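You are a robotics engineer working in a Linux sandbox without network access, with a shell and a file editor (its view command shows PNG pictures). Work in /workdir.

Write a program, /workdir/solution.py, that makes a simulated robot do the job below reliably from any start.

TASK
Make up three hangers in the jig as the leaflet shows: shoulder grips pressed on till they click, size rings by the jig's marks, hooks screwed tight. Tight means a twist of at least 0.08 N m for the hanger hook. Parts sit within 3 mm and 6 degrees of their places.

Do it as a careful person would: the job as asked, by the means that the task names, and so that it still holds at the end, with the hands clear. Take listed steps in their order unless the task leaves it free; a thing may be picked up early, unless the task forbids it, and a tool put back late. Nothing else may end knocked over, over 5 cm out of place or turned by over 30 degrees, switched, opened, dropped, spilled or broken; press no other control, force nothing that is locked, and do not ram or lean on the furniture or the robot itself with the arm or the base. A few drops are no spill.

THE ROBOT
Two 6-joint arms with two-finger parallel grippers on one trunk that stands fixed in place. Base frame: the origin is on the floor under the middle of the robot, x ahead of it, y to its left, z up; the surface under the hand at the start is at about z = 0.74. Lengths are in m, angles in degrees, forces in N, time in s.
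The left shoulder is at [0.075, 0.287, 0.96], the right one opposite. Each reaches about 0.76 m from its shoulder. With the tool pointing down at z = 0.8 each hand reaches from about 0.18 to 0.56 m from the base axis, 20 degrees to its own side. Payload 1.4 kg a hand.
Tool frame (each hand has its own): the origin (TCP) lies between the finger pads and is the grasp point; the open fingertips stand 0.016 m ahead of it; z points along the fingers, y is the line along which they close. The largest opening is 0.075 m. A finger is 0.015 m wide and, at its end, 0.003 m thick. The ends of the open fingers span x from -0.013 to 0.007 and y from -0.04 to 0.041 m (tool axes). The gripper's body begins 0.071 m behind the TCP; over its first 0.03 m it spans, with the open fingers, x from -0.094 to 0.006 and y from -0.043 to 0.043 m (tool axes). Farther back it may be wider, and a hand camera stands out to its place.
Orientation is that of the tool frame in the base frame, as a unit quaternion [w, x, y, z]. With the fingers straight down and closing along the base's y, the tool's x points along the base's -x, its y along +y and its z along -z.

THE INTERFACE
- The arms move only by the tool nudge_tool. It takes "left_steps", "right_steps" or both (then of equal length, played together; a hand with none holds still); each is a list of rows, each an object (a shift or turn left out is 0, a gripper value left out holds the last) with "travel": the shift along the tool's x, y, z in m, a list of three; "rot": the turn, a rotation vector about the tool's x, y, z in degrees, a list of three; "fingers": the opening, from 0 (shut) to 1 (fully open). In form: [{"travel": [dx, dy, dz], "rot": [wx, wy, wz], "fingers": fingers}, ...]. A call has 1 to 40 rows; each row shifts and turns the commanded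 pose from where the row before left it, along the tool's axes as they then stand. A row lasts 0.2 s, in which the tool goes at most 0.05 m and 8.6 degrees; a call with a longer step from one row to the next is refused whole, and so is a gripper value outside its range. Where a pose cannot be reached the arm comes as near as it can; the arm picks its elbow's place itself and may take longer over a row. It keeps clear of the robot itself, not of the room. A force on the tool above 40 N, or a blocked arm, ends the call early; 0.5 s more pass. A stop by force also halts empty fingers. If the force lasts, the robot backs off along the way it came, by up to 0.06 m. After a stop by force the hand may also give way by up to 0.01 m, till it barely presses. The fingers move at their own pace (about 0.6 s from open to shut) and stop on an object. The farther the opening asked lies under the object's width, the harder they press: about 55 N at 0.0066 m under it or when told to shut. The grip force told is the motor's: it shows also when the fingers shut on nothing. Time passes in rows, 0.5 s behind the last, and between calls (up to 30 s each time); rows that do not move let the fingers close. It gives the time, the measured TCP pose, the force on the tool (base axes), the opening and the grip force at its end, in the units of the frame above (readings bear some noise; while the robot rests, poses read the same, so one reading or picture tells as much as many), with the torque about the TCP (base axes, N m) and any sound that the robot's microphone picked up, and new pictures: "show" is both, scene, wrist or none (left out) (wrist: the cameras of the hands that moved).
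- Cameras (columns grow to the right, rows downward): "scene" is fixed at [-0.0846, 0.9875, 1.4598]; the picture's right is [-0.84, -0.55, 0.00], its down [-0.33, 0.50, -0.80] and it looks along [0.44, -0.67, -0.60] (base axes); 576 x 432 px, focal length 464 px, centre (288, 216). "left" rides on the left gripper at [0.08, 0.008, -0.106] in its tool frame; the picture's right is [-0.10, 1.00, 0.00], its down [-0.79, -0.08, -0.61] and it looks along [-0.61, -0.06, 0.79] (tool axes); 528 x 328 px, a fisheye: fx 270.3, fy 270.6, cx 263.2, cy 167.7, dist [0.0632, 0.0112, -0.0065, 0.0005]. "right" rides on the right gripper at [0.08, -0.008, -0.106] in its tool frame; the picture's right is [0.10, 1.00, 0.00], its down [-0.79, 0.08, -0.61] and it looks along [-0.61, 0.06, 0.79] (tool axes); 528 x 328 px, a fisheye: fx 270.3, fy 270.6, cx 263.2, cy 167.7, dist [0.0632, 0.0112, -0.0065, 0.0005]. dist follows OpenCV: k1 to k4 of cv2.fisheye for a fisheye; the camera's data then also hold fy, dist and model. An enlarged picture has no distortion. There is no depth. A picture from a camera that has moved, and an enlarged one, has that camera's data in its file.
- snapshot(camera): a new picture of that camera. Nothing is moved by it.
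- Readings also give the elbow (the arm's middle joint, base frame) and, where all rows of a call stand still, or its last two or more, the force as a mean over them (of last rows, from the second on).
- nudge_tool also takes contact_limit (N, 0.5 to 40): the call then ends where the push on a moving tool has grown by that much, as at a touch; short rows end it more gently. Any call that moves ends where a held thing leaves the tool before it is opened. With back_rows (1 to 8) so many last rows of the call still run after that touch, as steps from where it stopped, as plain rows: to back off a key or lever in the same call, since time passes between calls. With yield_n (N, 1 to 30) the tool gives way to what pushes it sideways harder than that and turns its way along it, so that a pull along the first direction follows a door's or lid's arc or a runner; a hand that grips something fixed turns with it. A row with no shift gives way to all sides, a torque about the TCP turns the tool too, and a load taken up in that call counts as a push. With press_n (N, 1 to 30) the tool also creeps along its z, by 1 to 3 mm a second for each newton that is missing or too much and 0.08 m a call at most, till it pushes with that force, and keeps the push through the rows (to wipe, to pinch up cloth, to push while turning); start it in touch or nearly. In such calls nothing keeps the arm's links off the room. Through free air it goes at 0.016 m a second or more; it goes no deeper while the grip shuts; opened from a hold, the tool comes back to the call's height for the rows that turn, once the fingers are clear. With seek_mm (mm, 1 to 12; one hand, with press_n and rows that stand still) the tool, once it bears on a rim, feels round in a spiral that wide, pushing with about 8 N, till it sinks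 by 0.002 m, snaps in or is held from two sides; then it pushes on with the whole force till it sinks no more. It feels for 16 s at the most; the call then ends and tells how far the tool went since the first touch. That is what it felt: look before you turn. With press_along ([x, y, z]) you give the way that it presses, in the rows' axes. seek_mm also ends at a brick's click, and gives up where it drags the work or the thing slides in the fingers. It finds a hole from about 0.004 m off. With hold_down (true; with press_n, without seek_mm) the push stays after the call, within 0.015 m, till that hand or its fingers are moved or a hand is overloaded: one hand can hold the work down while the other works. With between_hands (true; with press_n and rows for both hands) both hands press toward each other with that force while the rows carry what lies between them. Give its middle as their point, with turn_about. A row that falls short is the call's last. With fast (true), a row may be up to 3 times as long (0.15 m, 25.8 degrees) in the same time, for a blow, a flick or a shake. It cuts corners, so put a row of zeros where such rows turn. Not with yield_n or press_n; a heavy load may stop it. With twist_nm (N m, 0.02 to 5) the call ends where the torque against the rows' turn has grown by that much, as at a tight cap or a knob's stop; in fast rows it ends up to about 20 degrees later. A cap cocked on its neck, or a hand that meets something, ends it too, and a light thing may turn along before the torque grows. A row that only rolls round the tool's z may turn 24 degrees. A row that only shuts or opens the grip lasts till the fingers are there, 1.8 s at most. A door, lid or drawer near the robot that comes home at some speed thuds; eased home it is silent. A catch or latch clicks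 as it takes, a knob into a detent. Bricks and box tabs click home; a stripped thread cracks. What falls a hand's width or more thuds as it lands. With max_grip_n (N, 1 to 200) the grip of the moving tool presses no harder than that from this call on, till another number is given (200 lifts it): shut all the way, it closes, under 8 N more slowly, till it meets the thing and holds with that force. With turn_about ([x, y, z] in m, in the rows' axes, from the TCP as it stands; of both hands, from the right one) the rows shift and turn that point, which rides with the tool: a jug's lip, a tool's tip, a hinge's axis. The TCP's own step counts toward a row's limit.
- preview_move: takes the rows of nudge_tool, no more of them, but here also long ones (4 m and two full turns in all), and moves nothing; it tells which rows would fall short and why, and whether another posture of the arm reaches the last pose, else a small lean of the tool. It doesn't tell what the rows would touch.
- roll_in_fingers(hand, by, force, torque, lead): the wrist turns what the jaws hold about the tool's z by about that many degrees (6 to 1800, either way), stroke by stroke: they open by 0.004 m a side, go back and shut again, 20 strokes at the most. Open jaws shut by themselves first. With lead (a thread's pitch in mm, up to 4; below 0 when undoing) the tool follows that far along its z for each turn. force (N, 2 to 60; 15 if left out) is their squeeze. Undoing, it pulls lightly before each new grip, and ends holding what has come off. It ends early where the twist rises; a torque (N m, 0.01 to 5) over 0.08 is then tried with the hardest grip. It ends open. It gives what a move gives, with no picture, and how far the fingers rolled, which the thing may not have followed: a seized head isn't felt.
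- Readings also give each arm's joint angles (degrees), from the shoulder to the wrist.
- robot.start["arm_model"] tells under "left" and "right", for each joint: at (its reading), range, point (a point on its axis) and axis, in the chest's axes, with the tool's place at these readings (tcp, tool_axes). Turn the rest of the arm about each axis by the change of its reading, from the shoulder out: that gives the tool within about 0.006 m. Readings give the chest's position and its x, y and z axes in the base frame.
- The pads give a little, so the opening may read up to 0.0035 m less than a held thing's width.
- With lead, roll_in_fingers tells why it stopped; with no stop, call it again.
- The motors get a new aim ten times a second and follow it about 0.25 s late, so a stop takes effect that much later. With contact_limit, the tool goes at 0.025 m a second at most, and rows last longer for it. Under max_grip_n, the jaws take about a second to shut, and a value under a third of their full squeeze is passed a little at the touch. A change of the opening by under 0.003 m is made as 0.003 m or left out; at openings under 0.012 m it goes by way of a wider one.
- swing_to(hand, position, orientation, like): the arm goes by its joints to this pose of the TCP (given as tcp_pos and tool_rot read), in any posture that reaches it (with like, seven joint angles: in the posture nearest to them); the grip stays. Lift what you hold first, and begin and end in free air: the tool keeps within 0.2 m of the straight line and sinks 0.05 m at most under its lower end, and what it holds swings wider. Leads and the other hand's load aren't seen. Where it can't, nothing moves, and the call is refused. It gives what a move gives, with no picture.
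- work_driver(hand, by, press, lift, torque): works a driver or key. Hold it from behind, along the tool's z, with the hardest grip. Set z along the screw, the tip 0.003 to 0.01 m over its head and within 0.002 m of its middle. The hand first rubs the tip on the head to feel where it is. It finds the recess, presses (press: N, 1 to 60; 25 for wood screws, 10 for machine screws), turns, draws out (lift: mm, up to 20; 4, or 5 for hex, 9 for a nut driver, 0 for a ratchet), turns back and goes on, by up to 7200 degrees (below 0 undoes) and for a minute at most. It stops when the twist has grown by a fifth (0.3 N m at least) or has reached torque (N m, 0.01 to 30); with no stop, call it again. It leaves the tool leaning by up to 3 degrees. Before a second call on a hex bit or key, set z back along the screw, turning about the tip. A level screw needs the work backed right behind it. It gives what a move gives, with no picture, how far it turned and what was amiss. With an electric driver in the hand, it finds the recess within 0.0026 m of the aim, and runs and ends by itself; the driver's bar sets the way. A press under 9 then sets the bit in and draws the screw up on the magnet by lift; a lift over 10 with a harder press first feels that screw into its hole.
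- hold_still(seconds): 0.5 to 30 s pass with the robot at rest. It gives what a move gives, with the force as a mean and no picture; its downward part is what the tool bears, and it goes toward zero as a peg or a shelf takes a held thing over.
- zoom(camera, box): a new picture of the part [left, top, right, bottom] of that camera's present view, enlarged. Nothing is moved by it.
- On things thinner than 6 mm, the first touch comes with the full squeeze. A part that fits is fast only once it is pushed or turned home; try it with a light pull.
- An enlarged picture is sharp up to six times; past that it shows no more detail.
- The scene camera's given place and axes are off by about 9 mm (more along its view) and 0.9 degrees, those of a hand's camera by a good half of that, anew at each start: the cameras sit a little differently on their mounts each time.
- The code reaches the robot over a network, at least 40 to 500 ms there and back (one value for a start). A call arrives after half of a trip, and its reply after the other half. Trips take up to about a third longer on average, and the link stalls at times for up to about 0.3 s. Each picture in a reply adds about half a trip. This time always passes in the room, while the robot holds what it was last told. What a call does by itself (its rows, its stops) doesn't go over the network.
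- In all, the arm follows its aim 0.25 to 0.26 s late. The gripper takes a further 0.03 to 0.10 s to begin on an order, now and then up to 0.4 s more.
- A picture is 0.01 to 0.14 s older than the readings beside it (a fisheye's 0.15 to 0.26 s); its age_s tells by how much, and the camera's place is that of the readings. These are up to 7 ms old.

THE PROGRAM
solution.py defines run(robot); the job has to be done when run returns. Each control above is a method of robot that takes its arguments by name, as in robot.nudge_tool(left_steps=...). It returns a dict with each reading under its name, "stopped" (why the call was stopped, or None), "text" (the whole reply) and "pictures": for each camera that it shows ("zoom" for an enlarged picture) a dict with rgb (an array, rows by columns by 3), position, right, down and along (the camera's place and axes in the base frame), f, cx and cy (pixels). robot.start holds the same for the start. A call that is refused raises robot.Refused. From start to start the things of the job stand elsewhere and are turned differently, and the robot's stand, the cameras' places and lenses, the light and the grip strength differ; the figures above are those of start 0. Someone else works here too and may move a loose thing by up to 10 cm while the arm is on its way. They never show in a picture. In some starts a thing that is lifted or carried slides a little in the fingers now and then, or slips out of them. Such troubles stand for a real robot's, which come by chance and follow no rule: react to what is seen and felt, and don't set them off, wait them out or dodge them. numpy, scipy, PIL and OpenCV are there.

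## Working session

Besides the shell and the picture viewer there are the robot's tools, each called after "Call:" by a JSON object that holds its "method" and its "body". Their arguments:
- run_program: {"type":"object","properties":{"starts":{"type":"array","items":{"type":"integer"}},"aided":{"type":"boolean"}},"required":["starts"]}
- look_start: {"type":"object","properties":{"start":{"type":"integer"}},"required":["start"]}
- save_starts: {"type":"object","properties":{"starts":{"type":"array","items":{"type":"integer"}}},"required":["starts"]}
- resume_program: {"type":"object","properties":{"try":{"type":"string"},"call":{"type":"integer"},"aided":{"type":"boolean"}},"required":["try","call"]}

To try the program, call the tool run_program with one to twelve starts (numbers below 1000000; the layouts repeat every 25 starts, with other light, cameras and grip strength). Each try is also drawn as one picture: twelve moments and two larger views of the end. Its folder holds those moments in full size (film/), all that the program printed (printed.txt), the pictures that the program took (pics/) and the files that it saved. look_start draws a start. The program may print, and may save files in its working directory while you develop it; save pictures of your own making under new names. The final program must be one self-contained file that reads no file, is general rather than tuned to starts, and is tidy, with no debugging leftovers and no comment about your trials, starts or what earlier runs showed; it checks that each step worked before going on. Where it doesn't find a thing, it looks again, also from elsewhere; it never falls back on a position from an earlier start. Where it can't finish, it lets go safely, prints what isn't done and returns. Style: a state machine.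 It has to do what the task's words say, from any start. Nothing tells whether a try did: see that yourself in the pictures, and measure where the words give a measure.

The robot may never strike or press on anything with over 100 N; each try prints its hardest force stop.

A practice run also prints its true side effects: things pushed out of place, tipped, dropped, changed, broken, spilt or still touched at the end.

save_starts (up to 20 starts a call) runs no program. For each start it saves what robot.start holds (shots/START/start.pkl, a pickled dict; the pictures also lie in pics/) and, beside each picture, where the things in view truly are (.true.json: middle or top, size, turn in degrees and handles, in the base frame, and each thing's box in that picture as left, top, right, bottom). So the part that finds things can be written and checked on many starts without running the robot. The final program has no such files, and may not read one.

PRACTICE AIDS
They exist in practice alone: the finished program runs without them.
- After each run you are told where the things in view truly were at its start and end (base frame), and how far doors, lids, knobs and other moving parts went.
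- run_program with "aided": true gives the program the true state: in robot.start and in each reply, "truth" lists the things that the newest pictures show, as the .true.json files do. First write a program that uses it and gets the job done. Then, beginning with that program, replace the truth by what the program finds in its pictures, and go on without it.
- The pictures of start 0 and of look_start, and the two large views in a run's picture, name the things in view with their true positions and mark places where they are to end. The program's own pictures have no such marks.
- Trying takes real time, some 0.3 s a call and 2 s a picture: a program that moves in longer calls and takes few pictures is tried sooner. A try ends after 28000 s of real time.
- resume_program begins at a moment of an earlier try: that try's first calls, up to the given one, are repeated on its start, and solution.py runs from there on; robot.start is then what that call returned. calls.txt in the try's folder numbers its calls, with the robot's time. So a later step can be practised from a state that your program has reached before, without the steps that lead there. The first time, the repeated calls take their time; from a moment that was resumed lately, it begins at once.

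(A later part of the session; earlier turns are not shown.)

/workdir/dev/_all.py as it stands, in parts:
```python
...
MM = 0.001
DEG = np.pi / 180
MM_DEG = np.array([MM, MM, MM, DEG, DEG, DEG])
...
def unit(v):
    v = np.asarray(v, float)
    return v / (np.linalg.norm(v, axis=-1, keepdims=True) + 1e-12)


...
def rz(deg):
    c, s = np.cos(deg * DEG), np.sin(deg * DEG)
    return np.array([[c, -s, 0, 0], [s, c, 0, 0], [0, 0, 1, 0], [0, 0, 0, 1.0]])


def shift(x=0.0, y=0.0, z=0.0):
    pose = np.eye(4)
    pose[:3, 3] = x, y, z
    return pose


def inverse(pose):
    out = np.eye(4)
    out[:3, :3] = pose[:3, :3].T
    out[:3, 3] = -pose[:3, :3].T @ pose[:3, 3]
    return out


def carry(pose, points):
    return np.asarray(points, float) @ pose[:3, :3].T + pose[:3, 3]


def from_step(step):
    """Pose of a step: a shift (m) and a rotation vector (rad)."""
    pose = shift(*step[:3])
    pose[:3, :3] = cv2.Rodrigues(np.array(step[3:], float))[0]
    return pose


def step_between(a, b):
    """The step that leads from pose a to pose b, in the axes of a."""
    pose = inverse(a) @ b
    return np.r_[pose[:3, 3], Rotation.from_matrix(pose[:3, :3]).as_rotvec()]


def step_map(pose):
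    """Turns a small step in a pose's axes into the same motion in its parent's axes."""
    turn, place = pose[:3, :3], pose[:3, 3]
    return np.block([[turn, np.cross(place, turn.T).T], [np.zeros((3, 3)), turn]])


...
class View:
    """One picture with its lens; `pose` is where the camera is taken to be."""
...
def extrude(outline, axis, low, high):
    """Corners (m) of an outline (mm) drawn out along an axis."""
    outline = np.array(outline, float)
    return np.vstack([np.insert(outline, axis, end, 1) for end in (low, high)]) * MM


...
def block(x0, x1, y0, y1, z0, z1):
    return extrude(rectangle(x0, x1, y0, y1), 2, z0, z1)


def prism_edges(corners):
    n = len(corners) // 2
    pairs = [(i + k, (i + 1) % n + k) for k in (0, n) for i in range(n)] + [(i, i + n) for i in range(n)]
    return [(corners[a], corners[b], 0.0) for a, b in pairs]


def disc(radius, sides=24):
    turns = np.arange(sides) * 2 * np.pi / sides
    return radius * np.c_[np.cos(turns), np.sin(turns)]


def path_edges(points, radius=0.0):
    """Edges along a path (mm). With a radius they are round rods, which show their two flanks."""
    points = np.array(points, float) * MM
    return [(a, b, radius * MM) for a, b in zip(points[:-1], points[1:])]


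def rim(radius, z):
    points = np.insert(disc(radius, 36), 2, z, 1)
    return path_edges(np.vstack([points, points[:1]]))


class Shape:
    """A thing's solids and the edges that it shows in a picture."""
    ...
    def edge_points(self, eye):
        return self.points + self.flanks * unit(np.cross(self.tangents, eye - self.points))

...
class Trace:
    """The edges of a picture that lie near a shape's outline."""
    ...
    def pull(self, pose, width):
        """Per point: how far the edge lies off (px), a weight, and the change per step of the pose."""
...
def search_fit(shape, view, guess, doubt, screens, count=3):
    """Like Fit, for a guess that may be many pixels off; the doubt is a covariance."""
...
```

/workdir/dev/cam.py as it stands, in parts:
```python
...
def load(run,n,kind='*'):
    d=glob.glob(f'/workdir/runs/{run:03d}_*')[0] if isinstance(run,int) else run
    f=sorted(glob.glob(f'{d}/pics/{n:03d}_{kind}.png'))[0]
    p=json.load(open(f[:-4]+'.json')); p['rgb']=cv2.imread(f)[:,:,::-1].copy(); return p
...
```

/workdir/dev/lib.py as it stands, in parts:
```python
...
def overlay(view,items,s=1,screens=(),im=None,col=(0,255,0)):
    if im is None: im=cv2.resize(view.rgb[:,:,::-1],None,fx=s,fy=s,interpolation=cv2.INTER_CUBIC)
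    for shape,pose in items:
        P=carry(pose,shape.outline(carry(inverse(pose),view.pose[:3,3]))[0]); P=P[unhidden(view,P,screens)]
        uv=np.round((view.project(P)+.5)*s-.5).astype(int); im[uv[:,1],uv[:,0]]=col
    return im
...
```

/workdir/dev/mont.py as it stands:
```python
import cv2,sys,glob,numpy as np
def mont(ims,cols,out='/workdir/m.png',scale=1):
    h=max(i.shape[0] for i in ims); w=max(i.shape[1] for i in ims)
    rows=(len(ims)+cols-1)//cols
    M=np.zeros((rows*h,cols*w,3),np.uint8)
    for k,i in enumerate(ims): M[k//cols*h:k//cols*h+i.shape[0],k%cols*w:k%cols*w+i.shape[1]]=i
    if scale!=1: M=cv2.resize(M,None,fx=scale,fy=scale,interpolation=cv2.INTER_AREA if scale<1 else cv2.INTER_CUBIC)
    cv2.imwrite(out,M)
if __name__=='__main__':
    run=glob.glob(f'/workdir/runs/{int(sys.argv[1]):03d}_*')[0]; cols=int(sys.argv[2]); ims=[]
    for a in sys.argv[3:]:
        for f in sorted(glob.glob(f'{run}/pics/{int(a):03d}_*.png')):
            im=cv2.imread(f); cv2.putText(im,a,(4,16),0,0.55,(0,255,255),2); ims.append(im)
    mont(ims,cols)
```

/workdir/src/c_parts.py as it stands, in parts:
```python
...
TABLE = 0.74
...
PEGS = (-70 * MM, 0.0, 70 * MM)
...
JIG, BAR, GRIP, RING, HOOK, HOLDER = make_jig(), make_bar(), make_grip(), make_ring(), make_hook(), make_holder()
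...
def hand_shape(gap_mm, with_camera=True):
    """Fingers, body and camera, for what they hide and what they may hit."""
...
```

Call:
{"method": "resume_program", "body": {"try": "015_start0", "call": 512}}

```text
start 0: the program ran to its end; ended at 1021 s after 172 calls; force stops 0; side effects: none; picture: runs/016_start0/film.png
truly, at the start (base frame, m): hanger bar middle [0.416, 0.489, 0.746], turned -177.0 degrees; red size ring middle [0.272, -0.26, 0.747], turned -74.0 degrees; hanger bar middle [0.413, 0.645, 0.746], turned 174.0 degrees; green size ring middle [0.3, -0.168, 0.747], turned 92.0 degrees; hanger bar middle [0.411, -0.052, 0.746], turned 3.0 degrees; yellow size ring middle [0.319, -0.21, 0.747], turned -114.0 degrees; hanger hook middle [0.57, -0.222, 0.794], turned -92.0 degrees; shoulder grip middle [0.246, 0.37, 0.748], turned -170.0 degrees; shoulder grip middle [0.263, 0.311, 0.748], turned 101.0 degrees; hanger hook middle [0.5, -0.22, 0.794], turned -92.0 degrees; shoulder grip middle [0.285, 0.253, 0.748], turned -109.0 degrees; shoulder grip middle [0.246, 0.145, 0.748], turned -146.0 degrees; hanger hook middle [0.43, -0.218, 0.794], turned -92.0 degrees; shoulder grip middle [0.312, 0.183, 0.748], turned 148.0 degrees; shoulder grip middle [0.256, 0.071, 0.748], turned -119.0 degrees; hook holder middle [0.5, -0.22, 0.751], turned -92.0 degrees
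truly, at the end (base frame, m): hanger bar middle [0.515, 0.219, 0.819], turned 90.0 degrees; hanger bar middle [0.445, 0.22, 0.819], turned 90.0 degrees; green size ring middle [0.445, 0.22, 0.851], turned 88.0 degrees; hanger bar middle [0.375, 0.225, 0.824], turned 90.0 degrees; hanger hook middle [0.57, -0.222, 0.794], turned -92.0 degrees; shoulder grip middle [0.246, 0.37, 0.748], turned -170.0 degrees; shoulder grip middle [0.263, 0.311, 0.748], turned 101.0 degrees; hanger hook middle [0.5, -0.22, 0.794], turned -92.0 degrees; shoulder grip middle [0.285, 0.253, 0.748], turned -109.0 degrees; shoulder grip middle [0.445, 0.064, 0.789], turned 90.0 degrees; hanger hook middle [0.43, -0.218, 0.794], turned -92.0 degrees; shoulder grip middle [0.515, 0.375, 0.789], turned -90.0 degrees; shoulder grip middle [0.256, 0.071, 0.748], turned -119.0 degrees; hook holder middle [0.5, -0.22, 0.751], turned -92.0 degrees; hanger leaflet middle [0.728, 0.227, 0.873], turned -88.0 degrees
29
saved end call 684
```

```bash
cd /workdir/dev && cat > t31.py <<'E'
from lib import *
S=pickle.load(open('../runs/016_start0/shots.pkl','rb'))
print([(i,s['hand'][0],s['tag'],len(s['views'])) for i,s in enumerate(S)])
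ims=[S[i]['views'][k][2][::-1,::-1,::-1] for i,k in ((1,2),(4,2),(7,2),(8,2),(17,2),(18,2),(22,1),(21,1),(23,1))]
mont(ims,3)
E
python3 t31.py
```

```text
[(0, 'l', 'jig', 4), (1, 'l', 'jig', 4), (2, 'l', 'jig', 4), (3, 'l', 'jig', 4), (4, 'l', 'jig', 4), (5, 'l', 'jig', 4), (6, 'l', 'jig', 4), (7, 'l', 'jig', 3), (8, 'l', 'jig', 3), (9, 'r', 'jig', 4), (10, 'r', 'jig', 4), (11, 'r', 'jig', 4), (12, 'r', 'jig', 4), (13, 'r', 'jig', 4), (14, 'r', 'jig', 4), (15, 'r', 'jig', 4), (16, 'r', 'jig', 3), (17, 'r', 'jig', 3), (18, 'r', 'jig', 3), (19, 'r', 'hook', 2), (20, 'r', 'hook', 2), (21, 'r', 'hook', 2), (22, 'r', 'hook', 2), (23, 'r', 'hook', 2), (24, 'l', 'hook', 2), (25, 'l', 'hook', 2), (26, 'l', 'hook', 2), (27, 'l', 'hook', 2), (28, 'l', 'hook', 2)]
```

View /workdir/m.png

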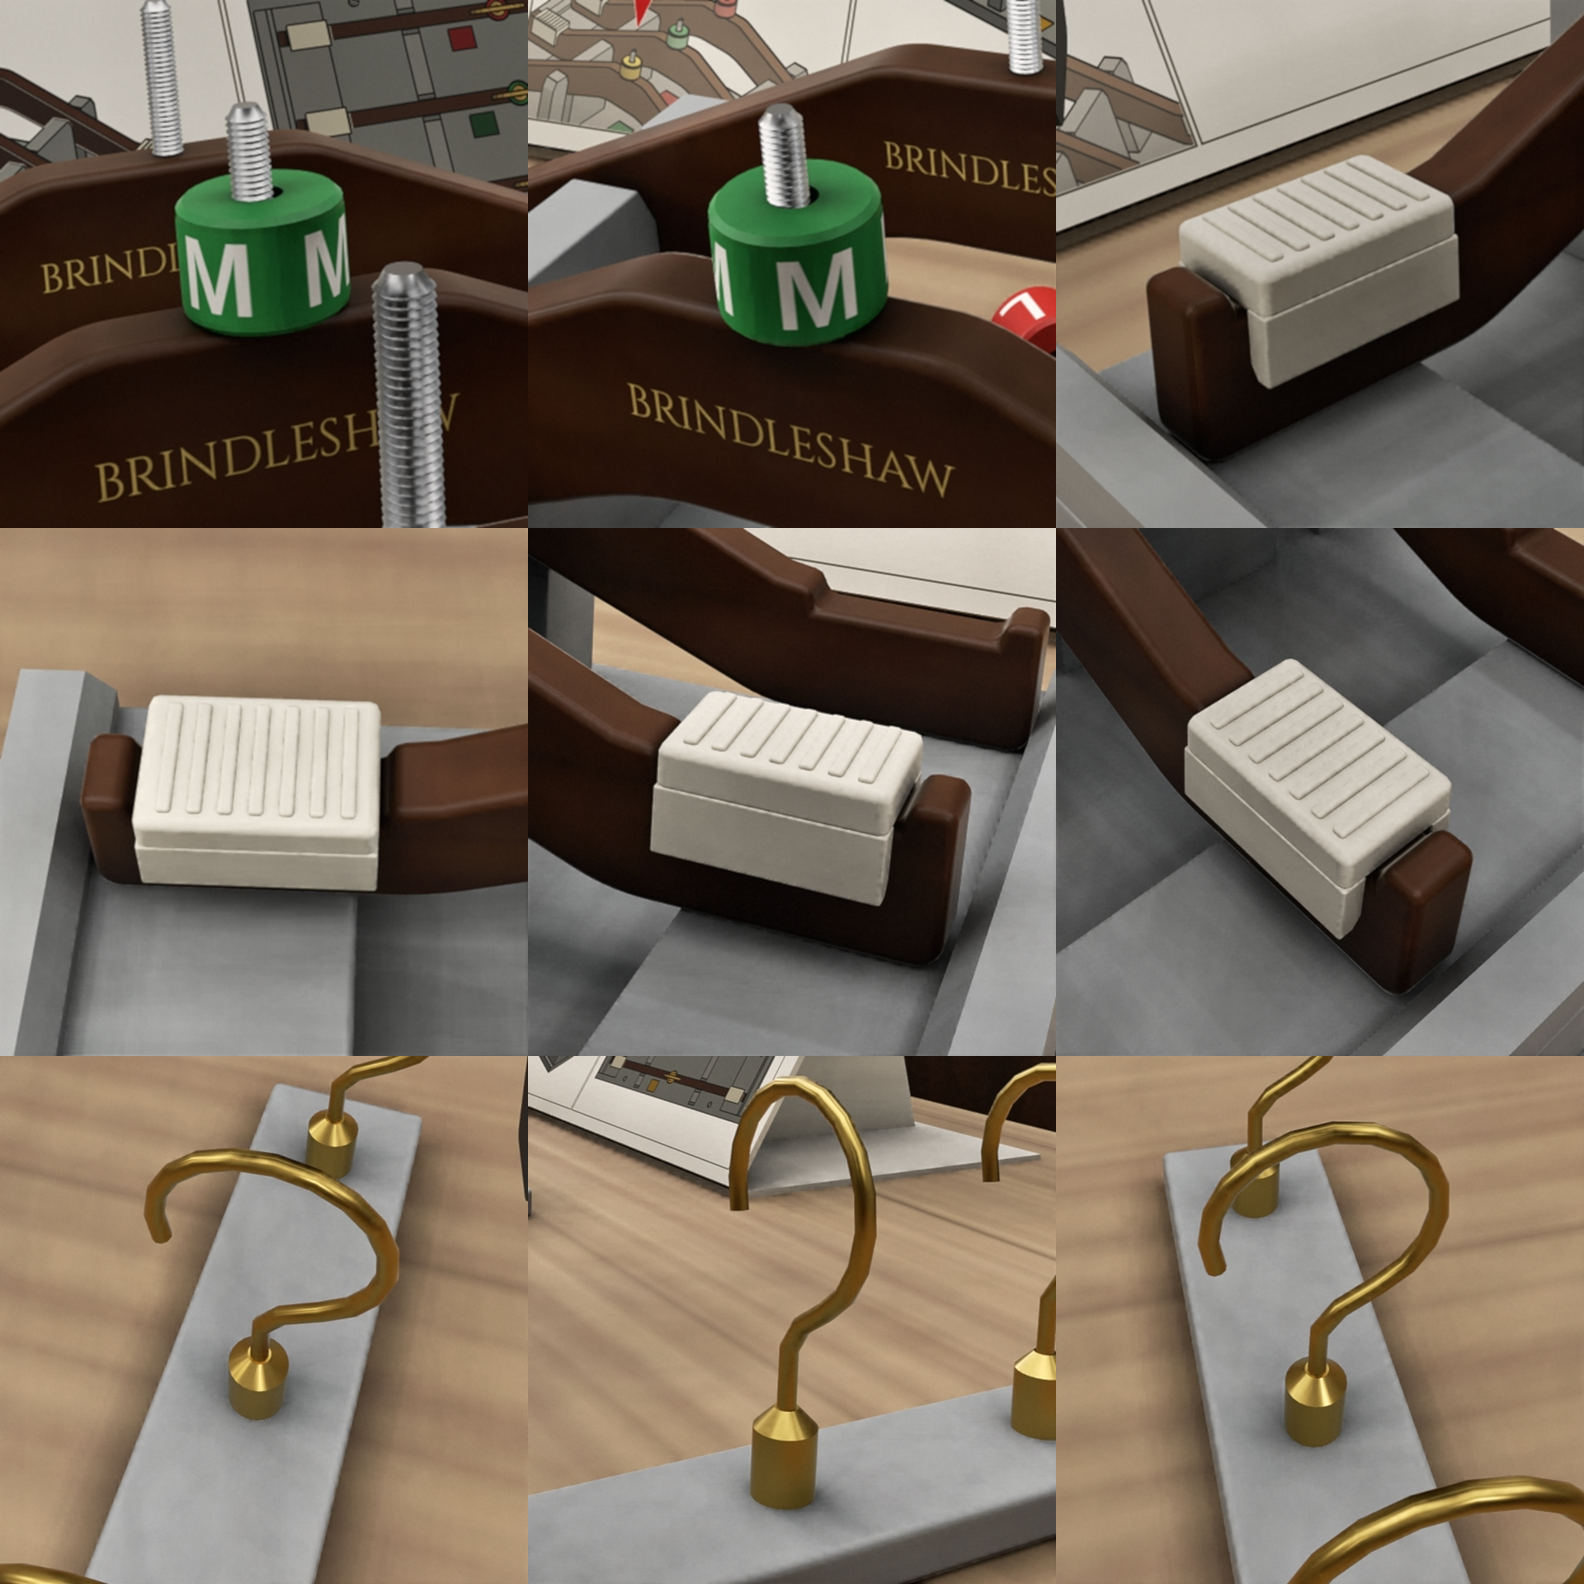

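```bash
cd /workdir/dev && cat > bundle.py <<'E'
from lib import *
from scipy.spatial import cKDTree
def mkview(focal,centre,rgb,pose):
    v=View.__new__(View); v.rgb=rgb; v.smooth=cv2.GaussianBlur(rgb.astype(np.float32),(0,0),.8); v.pose=pose; v.focal=focal; v.centre=centre; v.dist=None; return v
def rounded(corners,r): return (corners[:,None]+np.vstack([np.eye(3),-np.eye(3)])*r*MM).reshape(-1,3)
def rods(corners,r): return [(a,b,r*MM) for a,b,_ in prism_edges(corners)]
def samples(edges,counts):
    rows=[]
    for (a,b,r),n in zip(edges,counts):
        P=a+(b-a)*((np.arange(n)+.5)/n)[:,None]
        rows+=[np.c_[P,np.tile([*unit(b-a),f],(n,1))] for f in((r,-r) if r else (0,))]
    return np.vstack(rows)
class Model:
    def __init__(s,fn,spacing,**p): s.fn,s.sp=fn,spacing; s.names=list(p); s.p=np.array([v[0] for v in p.values()],float); s.p0=s.p.copy(); s.sig=np.array([v[1] for v in p.values()],float)
    def build(s):
        so,ed=s.fn(**dict(zip(s.names,s.p))); n=[max(1,round(np.linalg.norm(b-a)/s.sp)) for a,b,_ in ed]
        s.shape=Shape(so,ed); s.R=R=samples(ed,n); s.shape.points,s.shape.tangents,s.shape.flanks=R[:,:3],R[:,3:6],R[:,6:]
        s.dR=np.array([(samples(s.fn(**dict(zip(s.names,s.p+.01*e)))[1],n)-R)/.01 for e in np.eye(len(s.p))])
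def bundle(models,things,shots,reaches=(6,4,3,2,2,2),camsig=(1.5,.3)):
    """things: dict(model,pose,sig); shots: dict(cam,views,screen)"""
    for t in things: t.setdefault('pose0',t['pose'].copy())
    for s in shots: s.setdefault('cam0',s['cam'].copy())
    o=0
    for m in models: m.sl=np.arange(o,o+len(m.p)); o+=len(m.p)
    for t in things+shots: t['sl']=np.arange(o,o+6); o+=6
    for reach in reaches:
        for m in models: m.build()
        H=np.zeros((o,o)); g=np.zeros(o); sup={}
        for m in models: H[m.sl,m.sl]+=m.sig**-2.; g[m.sl]-=(m.p-m.p0)/m.sig**2
        for t in things: w=(np.array(t['sig'])*MM_DEG)**-2.; H[t['sl'],t['sl']]+=w; g[t['sl']]-=w*step_between(t['pose0'],t['pose'])
        for s in shots:
            w=(np.repeat(camsig,3)*MM_DEG)**-2.; H[s['sl'],s['sl']]+=w; g[s['sl']]-=w*step_between(s['cam0'],s['cam'])
            for v in s['views']:
                v.pose=s['cam']
                for k,t in enumerate(things):
                    m=t['model']
                    if t.get('hide'): continue
                    sc=s['screens']+[(u['model'].shape,u['pose']) for u in things if u is not t]
                    zoom=max(1,v.focal[0]/700)
                    tr=Trace(v,m.shape,t['pose'],sc,int(reach*zoom**.5),900)
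                    if len(tr.points)<10: continue
                    eye=carry(inverse(t['pose']),v.pose[:3,3]); EP=m.shape.edge_points(eye); idx=cKDTree(EP).query(tr.points)[1]
                    gaps,wt,sl=tr.pull(t['pose'],max(reach/2.5,.8)*zoom**.5); sup.setdefault(k,[]).append(wt.mean()/.8)
                    side=unit(np.cross(m.R[idx,3:6],eye-m.R[idx,:3])); dP=m.dR[:,idx,:3]+m.dR[:,idx,6:]*side
                    J=np.c_[(dP*sl[:,:3]).sum(2).T,sl,-sl@step_map(inverse(t['pose'])@v.pose)]
                    wt=wt/(.5**2*zoom*max(1,wt.sum()/100)); I=np.r_[m.sl,t['sl'],s['sl']]
                    H[np.ix_(I,I)]+=J.T@(J*wt[:,None]); g[I]+=J.T@(wt*gaps)
        d=np.linalg.solve(H,g)*1.3
        for m in models: m.p=m.p+d[m.sl]
        for t in things: t['pose']=t['pose']@from_step(d[t['sl']])
        for s in shots: s['cam']=s['cam']@from_step(d[s['sl']])
        print(reach,{k:round(float(np.mean(v)),2) for k,v in sup.items()},flush=True)
    for m in models: m.build(); print(m.fn.__name__,' '.join(f'{n}={p:.2f}' for n,p in zip(m.names,m.p)))
def jig(px,py,pb,rx_,ry0,ry1,rt,sy,st,scy,scz,cy,ch,ct,ccx,ccz,sw,cx,sy1):
    prisms=[]
    for s in(-1,1):
        prisms.append(block(-rx_,rx_,s*ry0,s*ry1,10,rt))
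        prisms.append(extrude([(s*y,z) for y,z in[(sy,rt),(sy1,rt),(sy1,st),(sy+scy,st),(sy,st-scz)]],0,-rx_,rx_))
        for a,b in((-cx,-70-sw),(-70+sw,-sw),(sw,70-sw),(70+sw,cx)):
            prisms.append(extrude([(a,10),(b,10),(b,ct-ccz),(b-ccx,ct),(a+ccx,ct),(a,ct-ccz)],1,s*cy-ch,s*cy+ch))
    plate=block(-px,px,-py,py,pb,10)
    return prisms+[plate],[e for c in prisms for e in prism_edges(c)]+prism_edges(plate)
def bar(r,hx,uy,uz,fy,fz,ey,lz,ly,ny1,nz,ny0,ky,kz,ty,tz,sr,sz,ly0,ky0):
    half=[(0,uz),(uy,uz),(fy,fz),(ey,fz),(ey,lz),(ly,lz),(ny1,nz),(ny0,nz),(ky0,kz),(ky,kz+.3),(ty,tz),(0,tz)]
    solids=[rounded(block(-hx,hx,-ty,ty,uz,tz),r),extrude(disc(sr-.4,8),2,tz,sz-1.4)]
    edges=path_edges([(0,0,tz+r+1),(0,0,sz-2)],sr)+rim(1.5,sz)
    for s in(-1,1):
        for cs in((1,2,9,10),(2,7,8,9),(2,3,6,7),(3,4,5,6)): solids.append(rounded(extrude([(s*half[k][0],half[k][1]) for k in cs],0,-hx,hx),r))
        for x in(-hx,hx): edges+=path_edges([(x,s*y,z) for y,z in half],r)
        for k in(4,5): edges+=path_edges([(-hx,s*half[k][0],lz),(hx,s*half[k][0],lz)],r)
    return solids,edges
def grip(lx,ly,lz,bx,by,bz,r):
    legs=[extrude([(s*lx,0),(s*lx,lz),(s*6.3,lz),(s*6.3,2),(s*8,0)],1,-ly,ly) for s in(-1,1)]
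    back=block(-bx,bx,-by,by,lz+.8,bz)
    return legs+[rounded(back,r)],[e for c in legs for e in prism_edges(c)]+rods(back,r)[4:]
def ring(R,z0,z1,R1,h,hole):
    return [np.vstack([extrude(disc(R),2,z0,z1),extrude(disc(R1),2,0,h)])],rim(R,z0)+rim(R,z1)+rim(R1,h)+rim(R1,0)+path_edges([(0,0,z0),(0,0,z1)],R)
def hook(R,h,R1,h1,r,z1,LR,cz,cx,a0,a1):
    t=np.linspace(a0,a1,15)*DEG
    wire=np.vstack([[(0,0,h1),(0,0,z1)],np.c_[cx+LR*np.cos(t),0*t,cz+LR*np.sin(t)]])
    return [np.vstack([extrude(disc(R),2,0,h),extrude(disc(R1),2,h,h1)])],rim(R,0)+rim(R,h)+path_edges([(0,0,0),(0,0,h)],R)+path_edges(wire,r)
def holder(x,y,z): p=block(-x,x,-y,y,0,z); return [p],prism_edges(p)
def load_shots(tag):
    S=[s for s in pickle.load(open('../runs/016_start0/shots.pkl','rb')) if s['tag']==tag]
    for s in S: s['views']=[mkview(*v,s['cam']) for v in s['views']]; s['screens']=[(hand_shape(75,False),s['tool'])]
    return S
def show(things,S,picks,s=1):
    ims=[]
    for i,k in picks:
        v=S[i]['views'][k]; v.pose=S[i]['cam']; im=None
        for t in things: im=overlay(v,[(t['model'].shape,t['pose'])],s,S[i]['screens']+[(u['model'].shape,u['pose']) for u in things if u is not t],im)
        ims.append(im[::-1,::-1])
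    mont(ims,3)
E
cat > t32.py <<'E'
from bundle import *
S=load_shots('jig'); J=shift(.4457,.2187,TABLE)
mj=Model(jig,3*MM,px=(104.5,1),py=(197.8,1),pb=(0,1),rx_=(94.8,1),ry0=(142.2,1),ry1=(195,1),rt=(28.3,1),sy=(180.5,1),st=(38.1,1),scy=(4.2,1),scz=(5,1),cy=(75,1),ch=(6.85,1),ct=(74.5,1),ccx=(3.8,1),ccz=(8,1),sw=(6.5,1),cx=(99.9,1),sy1=(195,1))
mb=Model(bar,1.5*MM,r=(1.2,.5),hx=(4.8,.5),uy=(22.3,1),uz=(44.6,1),fy=(130.2,1),fz=(1.2,.001),ey=(178.8,1),lz=(22.8,1),ly=(176,1),ny1=(174.7,1),nz=(18.5,1),ny0=(136,1),ky=(131.5,1),kz=(22.7,1),ty=(23.3,1),tz=(72,1),sr=(2.35,.3),sz=(98.4,1),ly0=(0,1),ky0=(135,1))
mg=Model(grip,MM,lx=(10.3,.5),ly=(16,.5),lz=(10,.5),bx=(9.3,.5),by=(15,.5),bz=(14.2,.5),r=(1,.3))
mr=Model(ring,MM,R=(9.85,.5),z0=(.9,.3),z1=(13.1,.5),R1=(8.9,.5),h=(14,.01),hole=(3,1))
T=[dict(model=mj,pose=J,sig=[.01]*6)]+[dict(model=mb,pose=J@shift(x,y,.0287),sig=[1,1,1,.05,1,.3]) for x,y in((.07,0),(0,.001))]+[dict(model=mb,pose=J@shift(-.07,.005,.033),sig=[1,2,2,2,1,.3],hide=1)]
T+=[dict(model=mg,pose=J@shift(x,y,.041),sig=[1,1,2,1,2,1]) for x,y in((.07,.156),(0,-.155))]+[dict(model=mr,pose=J@shift(0,.001,.1035),sig=[1,1,2,1,1,.1])]
bundle([mj,mb,mg,mr],T,S,(8,6,5,4,3,3,2,2,2,2))
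for t in T[1:]: print(step_between(J,t['pose'])/MM_DEG)
print(np.std([step_between(s['cam0'],s['cam'])/MM_DEG for s in S],0),np.mean([(s['cam']-s['cam0'])[:3,3]/MM for s in S],0))
show(T,S,((1,2),(4,1),(7,2),(17,1),(18,2),(12,0)))
E
time python3 t32.py
```

```text
8 {0: 0.97, 1: 0.99, 2: 0.97, 4: 0.93, 5: 0.96, 6: 0.88}
6 {0: 0.97, 1: 1.0, 2: 0.99, 4: 0.96, 5: 0.95, 6: 0.93}
5 {0: 0.96, 1: 0.99, 2: 0.98, 4: 0.95, 5: 0.94, 6: 0.93}
4 {0: 0.95, 1: 0.97, 2: 0.96, 4: 0.92, 5: 0.92, 6: 0.9}
3 {0: 0.93, 1: 0.93, 2: 0.91, 4: 0.89, 5: 0.89, 6: 0.86}
3 {0: 0.93, 1: 0.94, 2: 0.92, 4: 0.88, 5: 0.89, 6: 0.87}
2 {0: 0.9, 1: 0.88, 2: 0.84, 4: 0.82, 5: 0.84, 6: 0.8}
2 {0: 0.9, 1: 0.88, 2: 0.85, 4: 0.83, 5: 0.83, 6: 0.81}
2 {0: 0.9, 1: 0.89, 2: 0.86, 4: 0.82, 5: 0.83, 6: 0.82}
2 {0: 0.9, 1: 0.89, 2: 0.86, 4: 0.82, 5: 0.83, 6: 0.82}
jig px=104.14 py=198.24 pb=-1.34 rx_=95.03 ry0=142.24 ry1=194.68 rt=27.89 sy=180.72 st=37.15 scy=4.26 scz=5.04 cy=74.99 ch=6.94 ct=74.07 ccx=3.76 ccz=7.98 sw=6.55 cx=99.83 sy1=195.07
bar r=0.00 hx=5.49 uy=21.85 uz=45.25 fy=132.20 fz=1.20 ey=179.54 lz=23.79 ly=174.12 ny1=172.27 nz=19.90 ny0=138.86 ky=132.78 kz=24.09 ty=22.40 tz=73.88 sr=2.39 sz=99.62 ly0=0.00 ky0=137.80
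grip lx=10.24 ly=16.00 lz=9.61 bx=9.86 by=15.65 bz=15.08 r=0.25
ring R=10.04 z0=0.66 z1=13.13 R1=9.30 h=13.95 hole=3.00
[70.01 -0.67 27.58  0.01 -0.47  0.03]
[ 0.36  0.68 27.66  0.04 -0.15  0.11]
[-70.   5.  33.   0.   0.   0.]
[ 69.81 155.43  39.4    0.25  -1.06   0.23]
[   0.72 -155.3    39.4    -0.01   -0.95   -0.19]
[  0.22  -0.14 102.32   0.     0.01   0.02]
[0.3  0.39 0.45 0.07 0.08 0.11] [-0.19 -0.06 -0.44]
real	0m56.059s
user	0m55.786s
sys	0m0.400s
```

View /workdir/m.png

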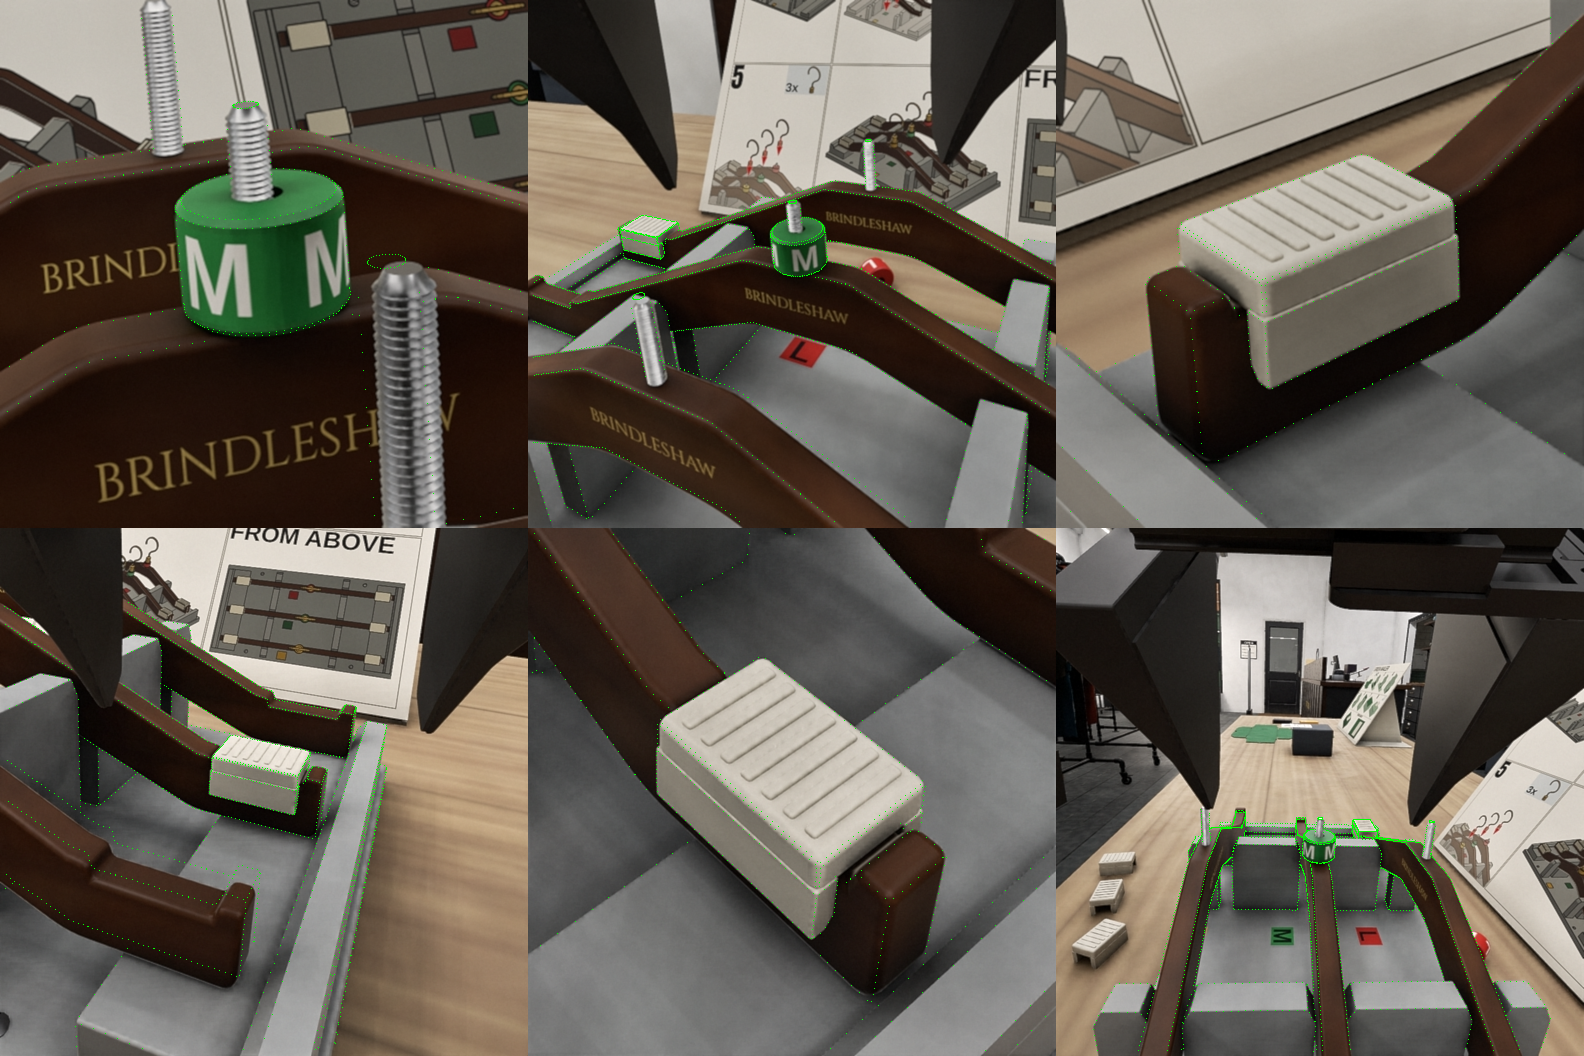

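```bash
cd /workdir/dev && sed -e 's/r=(1.2,.5),hx=(4.8,.5)/r=(1.3,.001),hx=(4.7,.1)/; s/fz=(1.2,.001)/fz=(1.3,.001)/; s/uz=(44.6,1),fy=(130.2,1)/uz=(45.6,1),fy=(132,1)/; s/ly=(176,1),ny1=(174.7,1)/ly=(175,1),ny1=(173.3,1)/; s/ny0=(136,1)/ny0=(138,1)/; s/tz=(72,1)/tz=(72.8,1)/; s/sz=(98.4,1)/sz=(99.2,1)/; s/ky0=(135,1)/ky0=(137,1)/; s/r=(1,.3))/r=(.8,.001))/; s/,\.0287),sig=\[1,1,1,/,.028),sig=[1,1,.01,/; s/,\.041)/,.0394)/; s/\.1035/.1023/' t32.py > t33.py && sed -i '$d' t33.py && (OMP_NUM_THREADS=1 python3 t33.py | tail -12 > o1.txt &)
cat > t34.py <<'E'
from bundle import *
S=load_shots('hook'); H=shift(.5,-.22,TABLE)@rz(-2)
mh=Model(hook,1.2*MM,R=(6.4,.5),h=(14,1),R1=(2.2,.1),h1=(18.5,1),r=(1.8,.3),z1=(31,2),LR=(22,1),cz=(59.7,2),cx=(0,1),a0=(235,10),a1=(-15,.01))
mo=Model(holder,3*MM,x=(95,1),y=(21.7,1),z=(11.8,1))
T=[dict(model=mo,pose=H,sig=[.01]*6)]
for s in S:
    for v in s['views']: v.pose=s['cam']
    f=search_fit(HOLDER,s['views'][0],H,np.diag((np.array([3,3,3,.7,.7,.7])*MM_DEG)**2),s['screens']); s['cam']=H@inverse(f.pose)@s['cam']; print(round(f.support,2),end=' ')
for x in PEGS: T.append(dict(model=mh,pose=H@shift(x,0,.012)@rz(90),sig=[1,.05 if x else 1,1,2,2,8]))
bundle([mo,mh],T,S,(10,8,6,5,4,3,3,2,2,2),camsig=(2,.4))
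for t in T[1:]: print(step_between(H@rz(90),t['pose'])/MM_DEG)
show(T,S,((3,1),(2,1),(4,1),(5,1),(6,0),(7,1)))
E
OMP_NUM_THREADS=1 python3 t34.py | tail -7; sleep 45; cat o1.txt
```

```text
2 {0: 0.88, 1: 0.69, 2: 0.74, 3: 0.79}
2 {0: 0.88, 1: 0.7, 2: 0.75, 3: 0.81}
holder x=94.65 y=21.73 z=11.53
hook R=6.42 h=13.96 R1=2.20 h1=18.50 r=1.71 z1=31.94 LR=22.01 cz=59.78 cx=0.03 a0=236.06 a1=-15.00
[ 0.04 69.98 12.65  0.22 -0.17  0.03]
[-0.03 -0.05 12.42 -0.04 -0.07 -0.24]
[ -0.02 -70.04  12.28   0.13  -0.19  -0.05]
2 {0: 0.9, 1: 0.88, 2: 0.87, 4: 0.83, 5: 0.84, 6: 0.82}
jig px=103.93 py=198.16 pb=-1.93 rx_=95.04 ry0=142.21 ry1=194.62 rt=27.66 sy=180.70 st=36.90 scy=4.26 scz=5.02 cy=74.97 ch=6.94 ct=73.84 ccx=3.79 ccz=7.99 sw=6.53 cx=99.83 sy1=195.04
bar r=1.30 hx=4.53 uy=22.45 uz=45.40 fy=132.57 fz=1.30 ey=178.47 lz=22.15 ly=174.77 ny1=173.45 nz=18.20 ny0=138.84 ky=132.23 kz=22.60 ty=21.92 tz=72.26 sr=2.39 sz=98.92 ly0=0.00 ky0=136.76
grip lx=10.26 ly=16.00 lz=9.48 bx=9.34 by=15.10 bz=14.88 r=0.80
ring R=10.04 z0=0.68 z1=13.16 R1=9.29 h=13.97 hole=3.00
[69.95 -0.62 28.02  0.02 -0.34  0.02]
[ 0.46  0.63 28.03  0.02 -0.15  0.06]
[-70.   5.  33.   0.   0.   0.]
[ 69.77 155.43  39.02   0.35  -0.33   0.33]
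[   0.63 -155.28   39.06   -0.1    -0.24   -0.17]
[  0.29  -0.14 101.98   0.03  -0.01   0.02]
[0.28 0.32 0.49 0.07 0.07 0.11] [-0.09 -0.03 -0.7 ]
```

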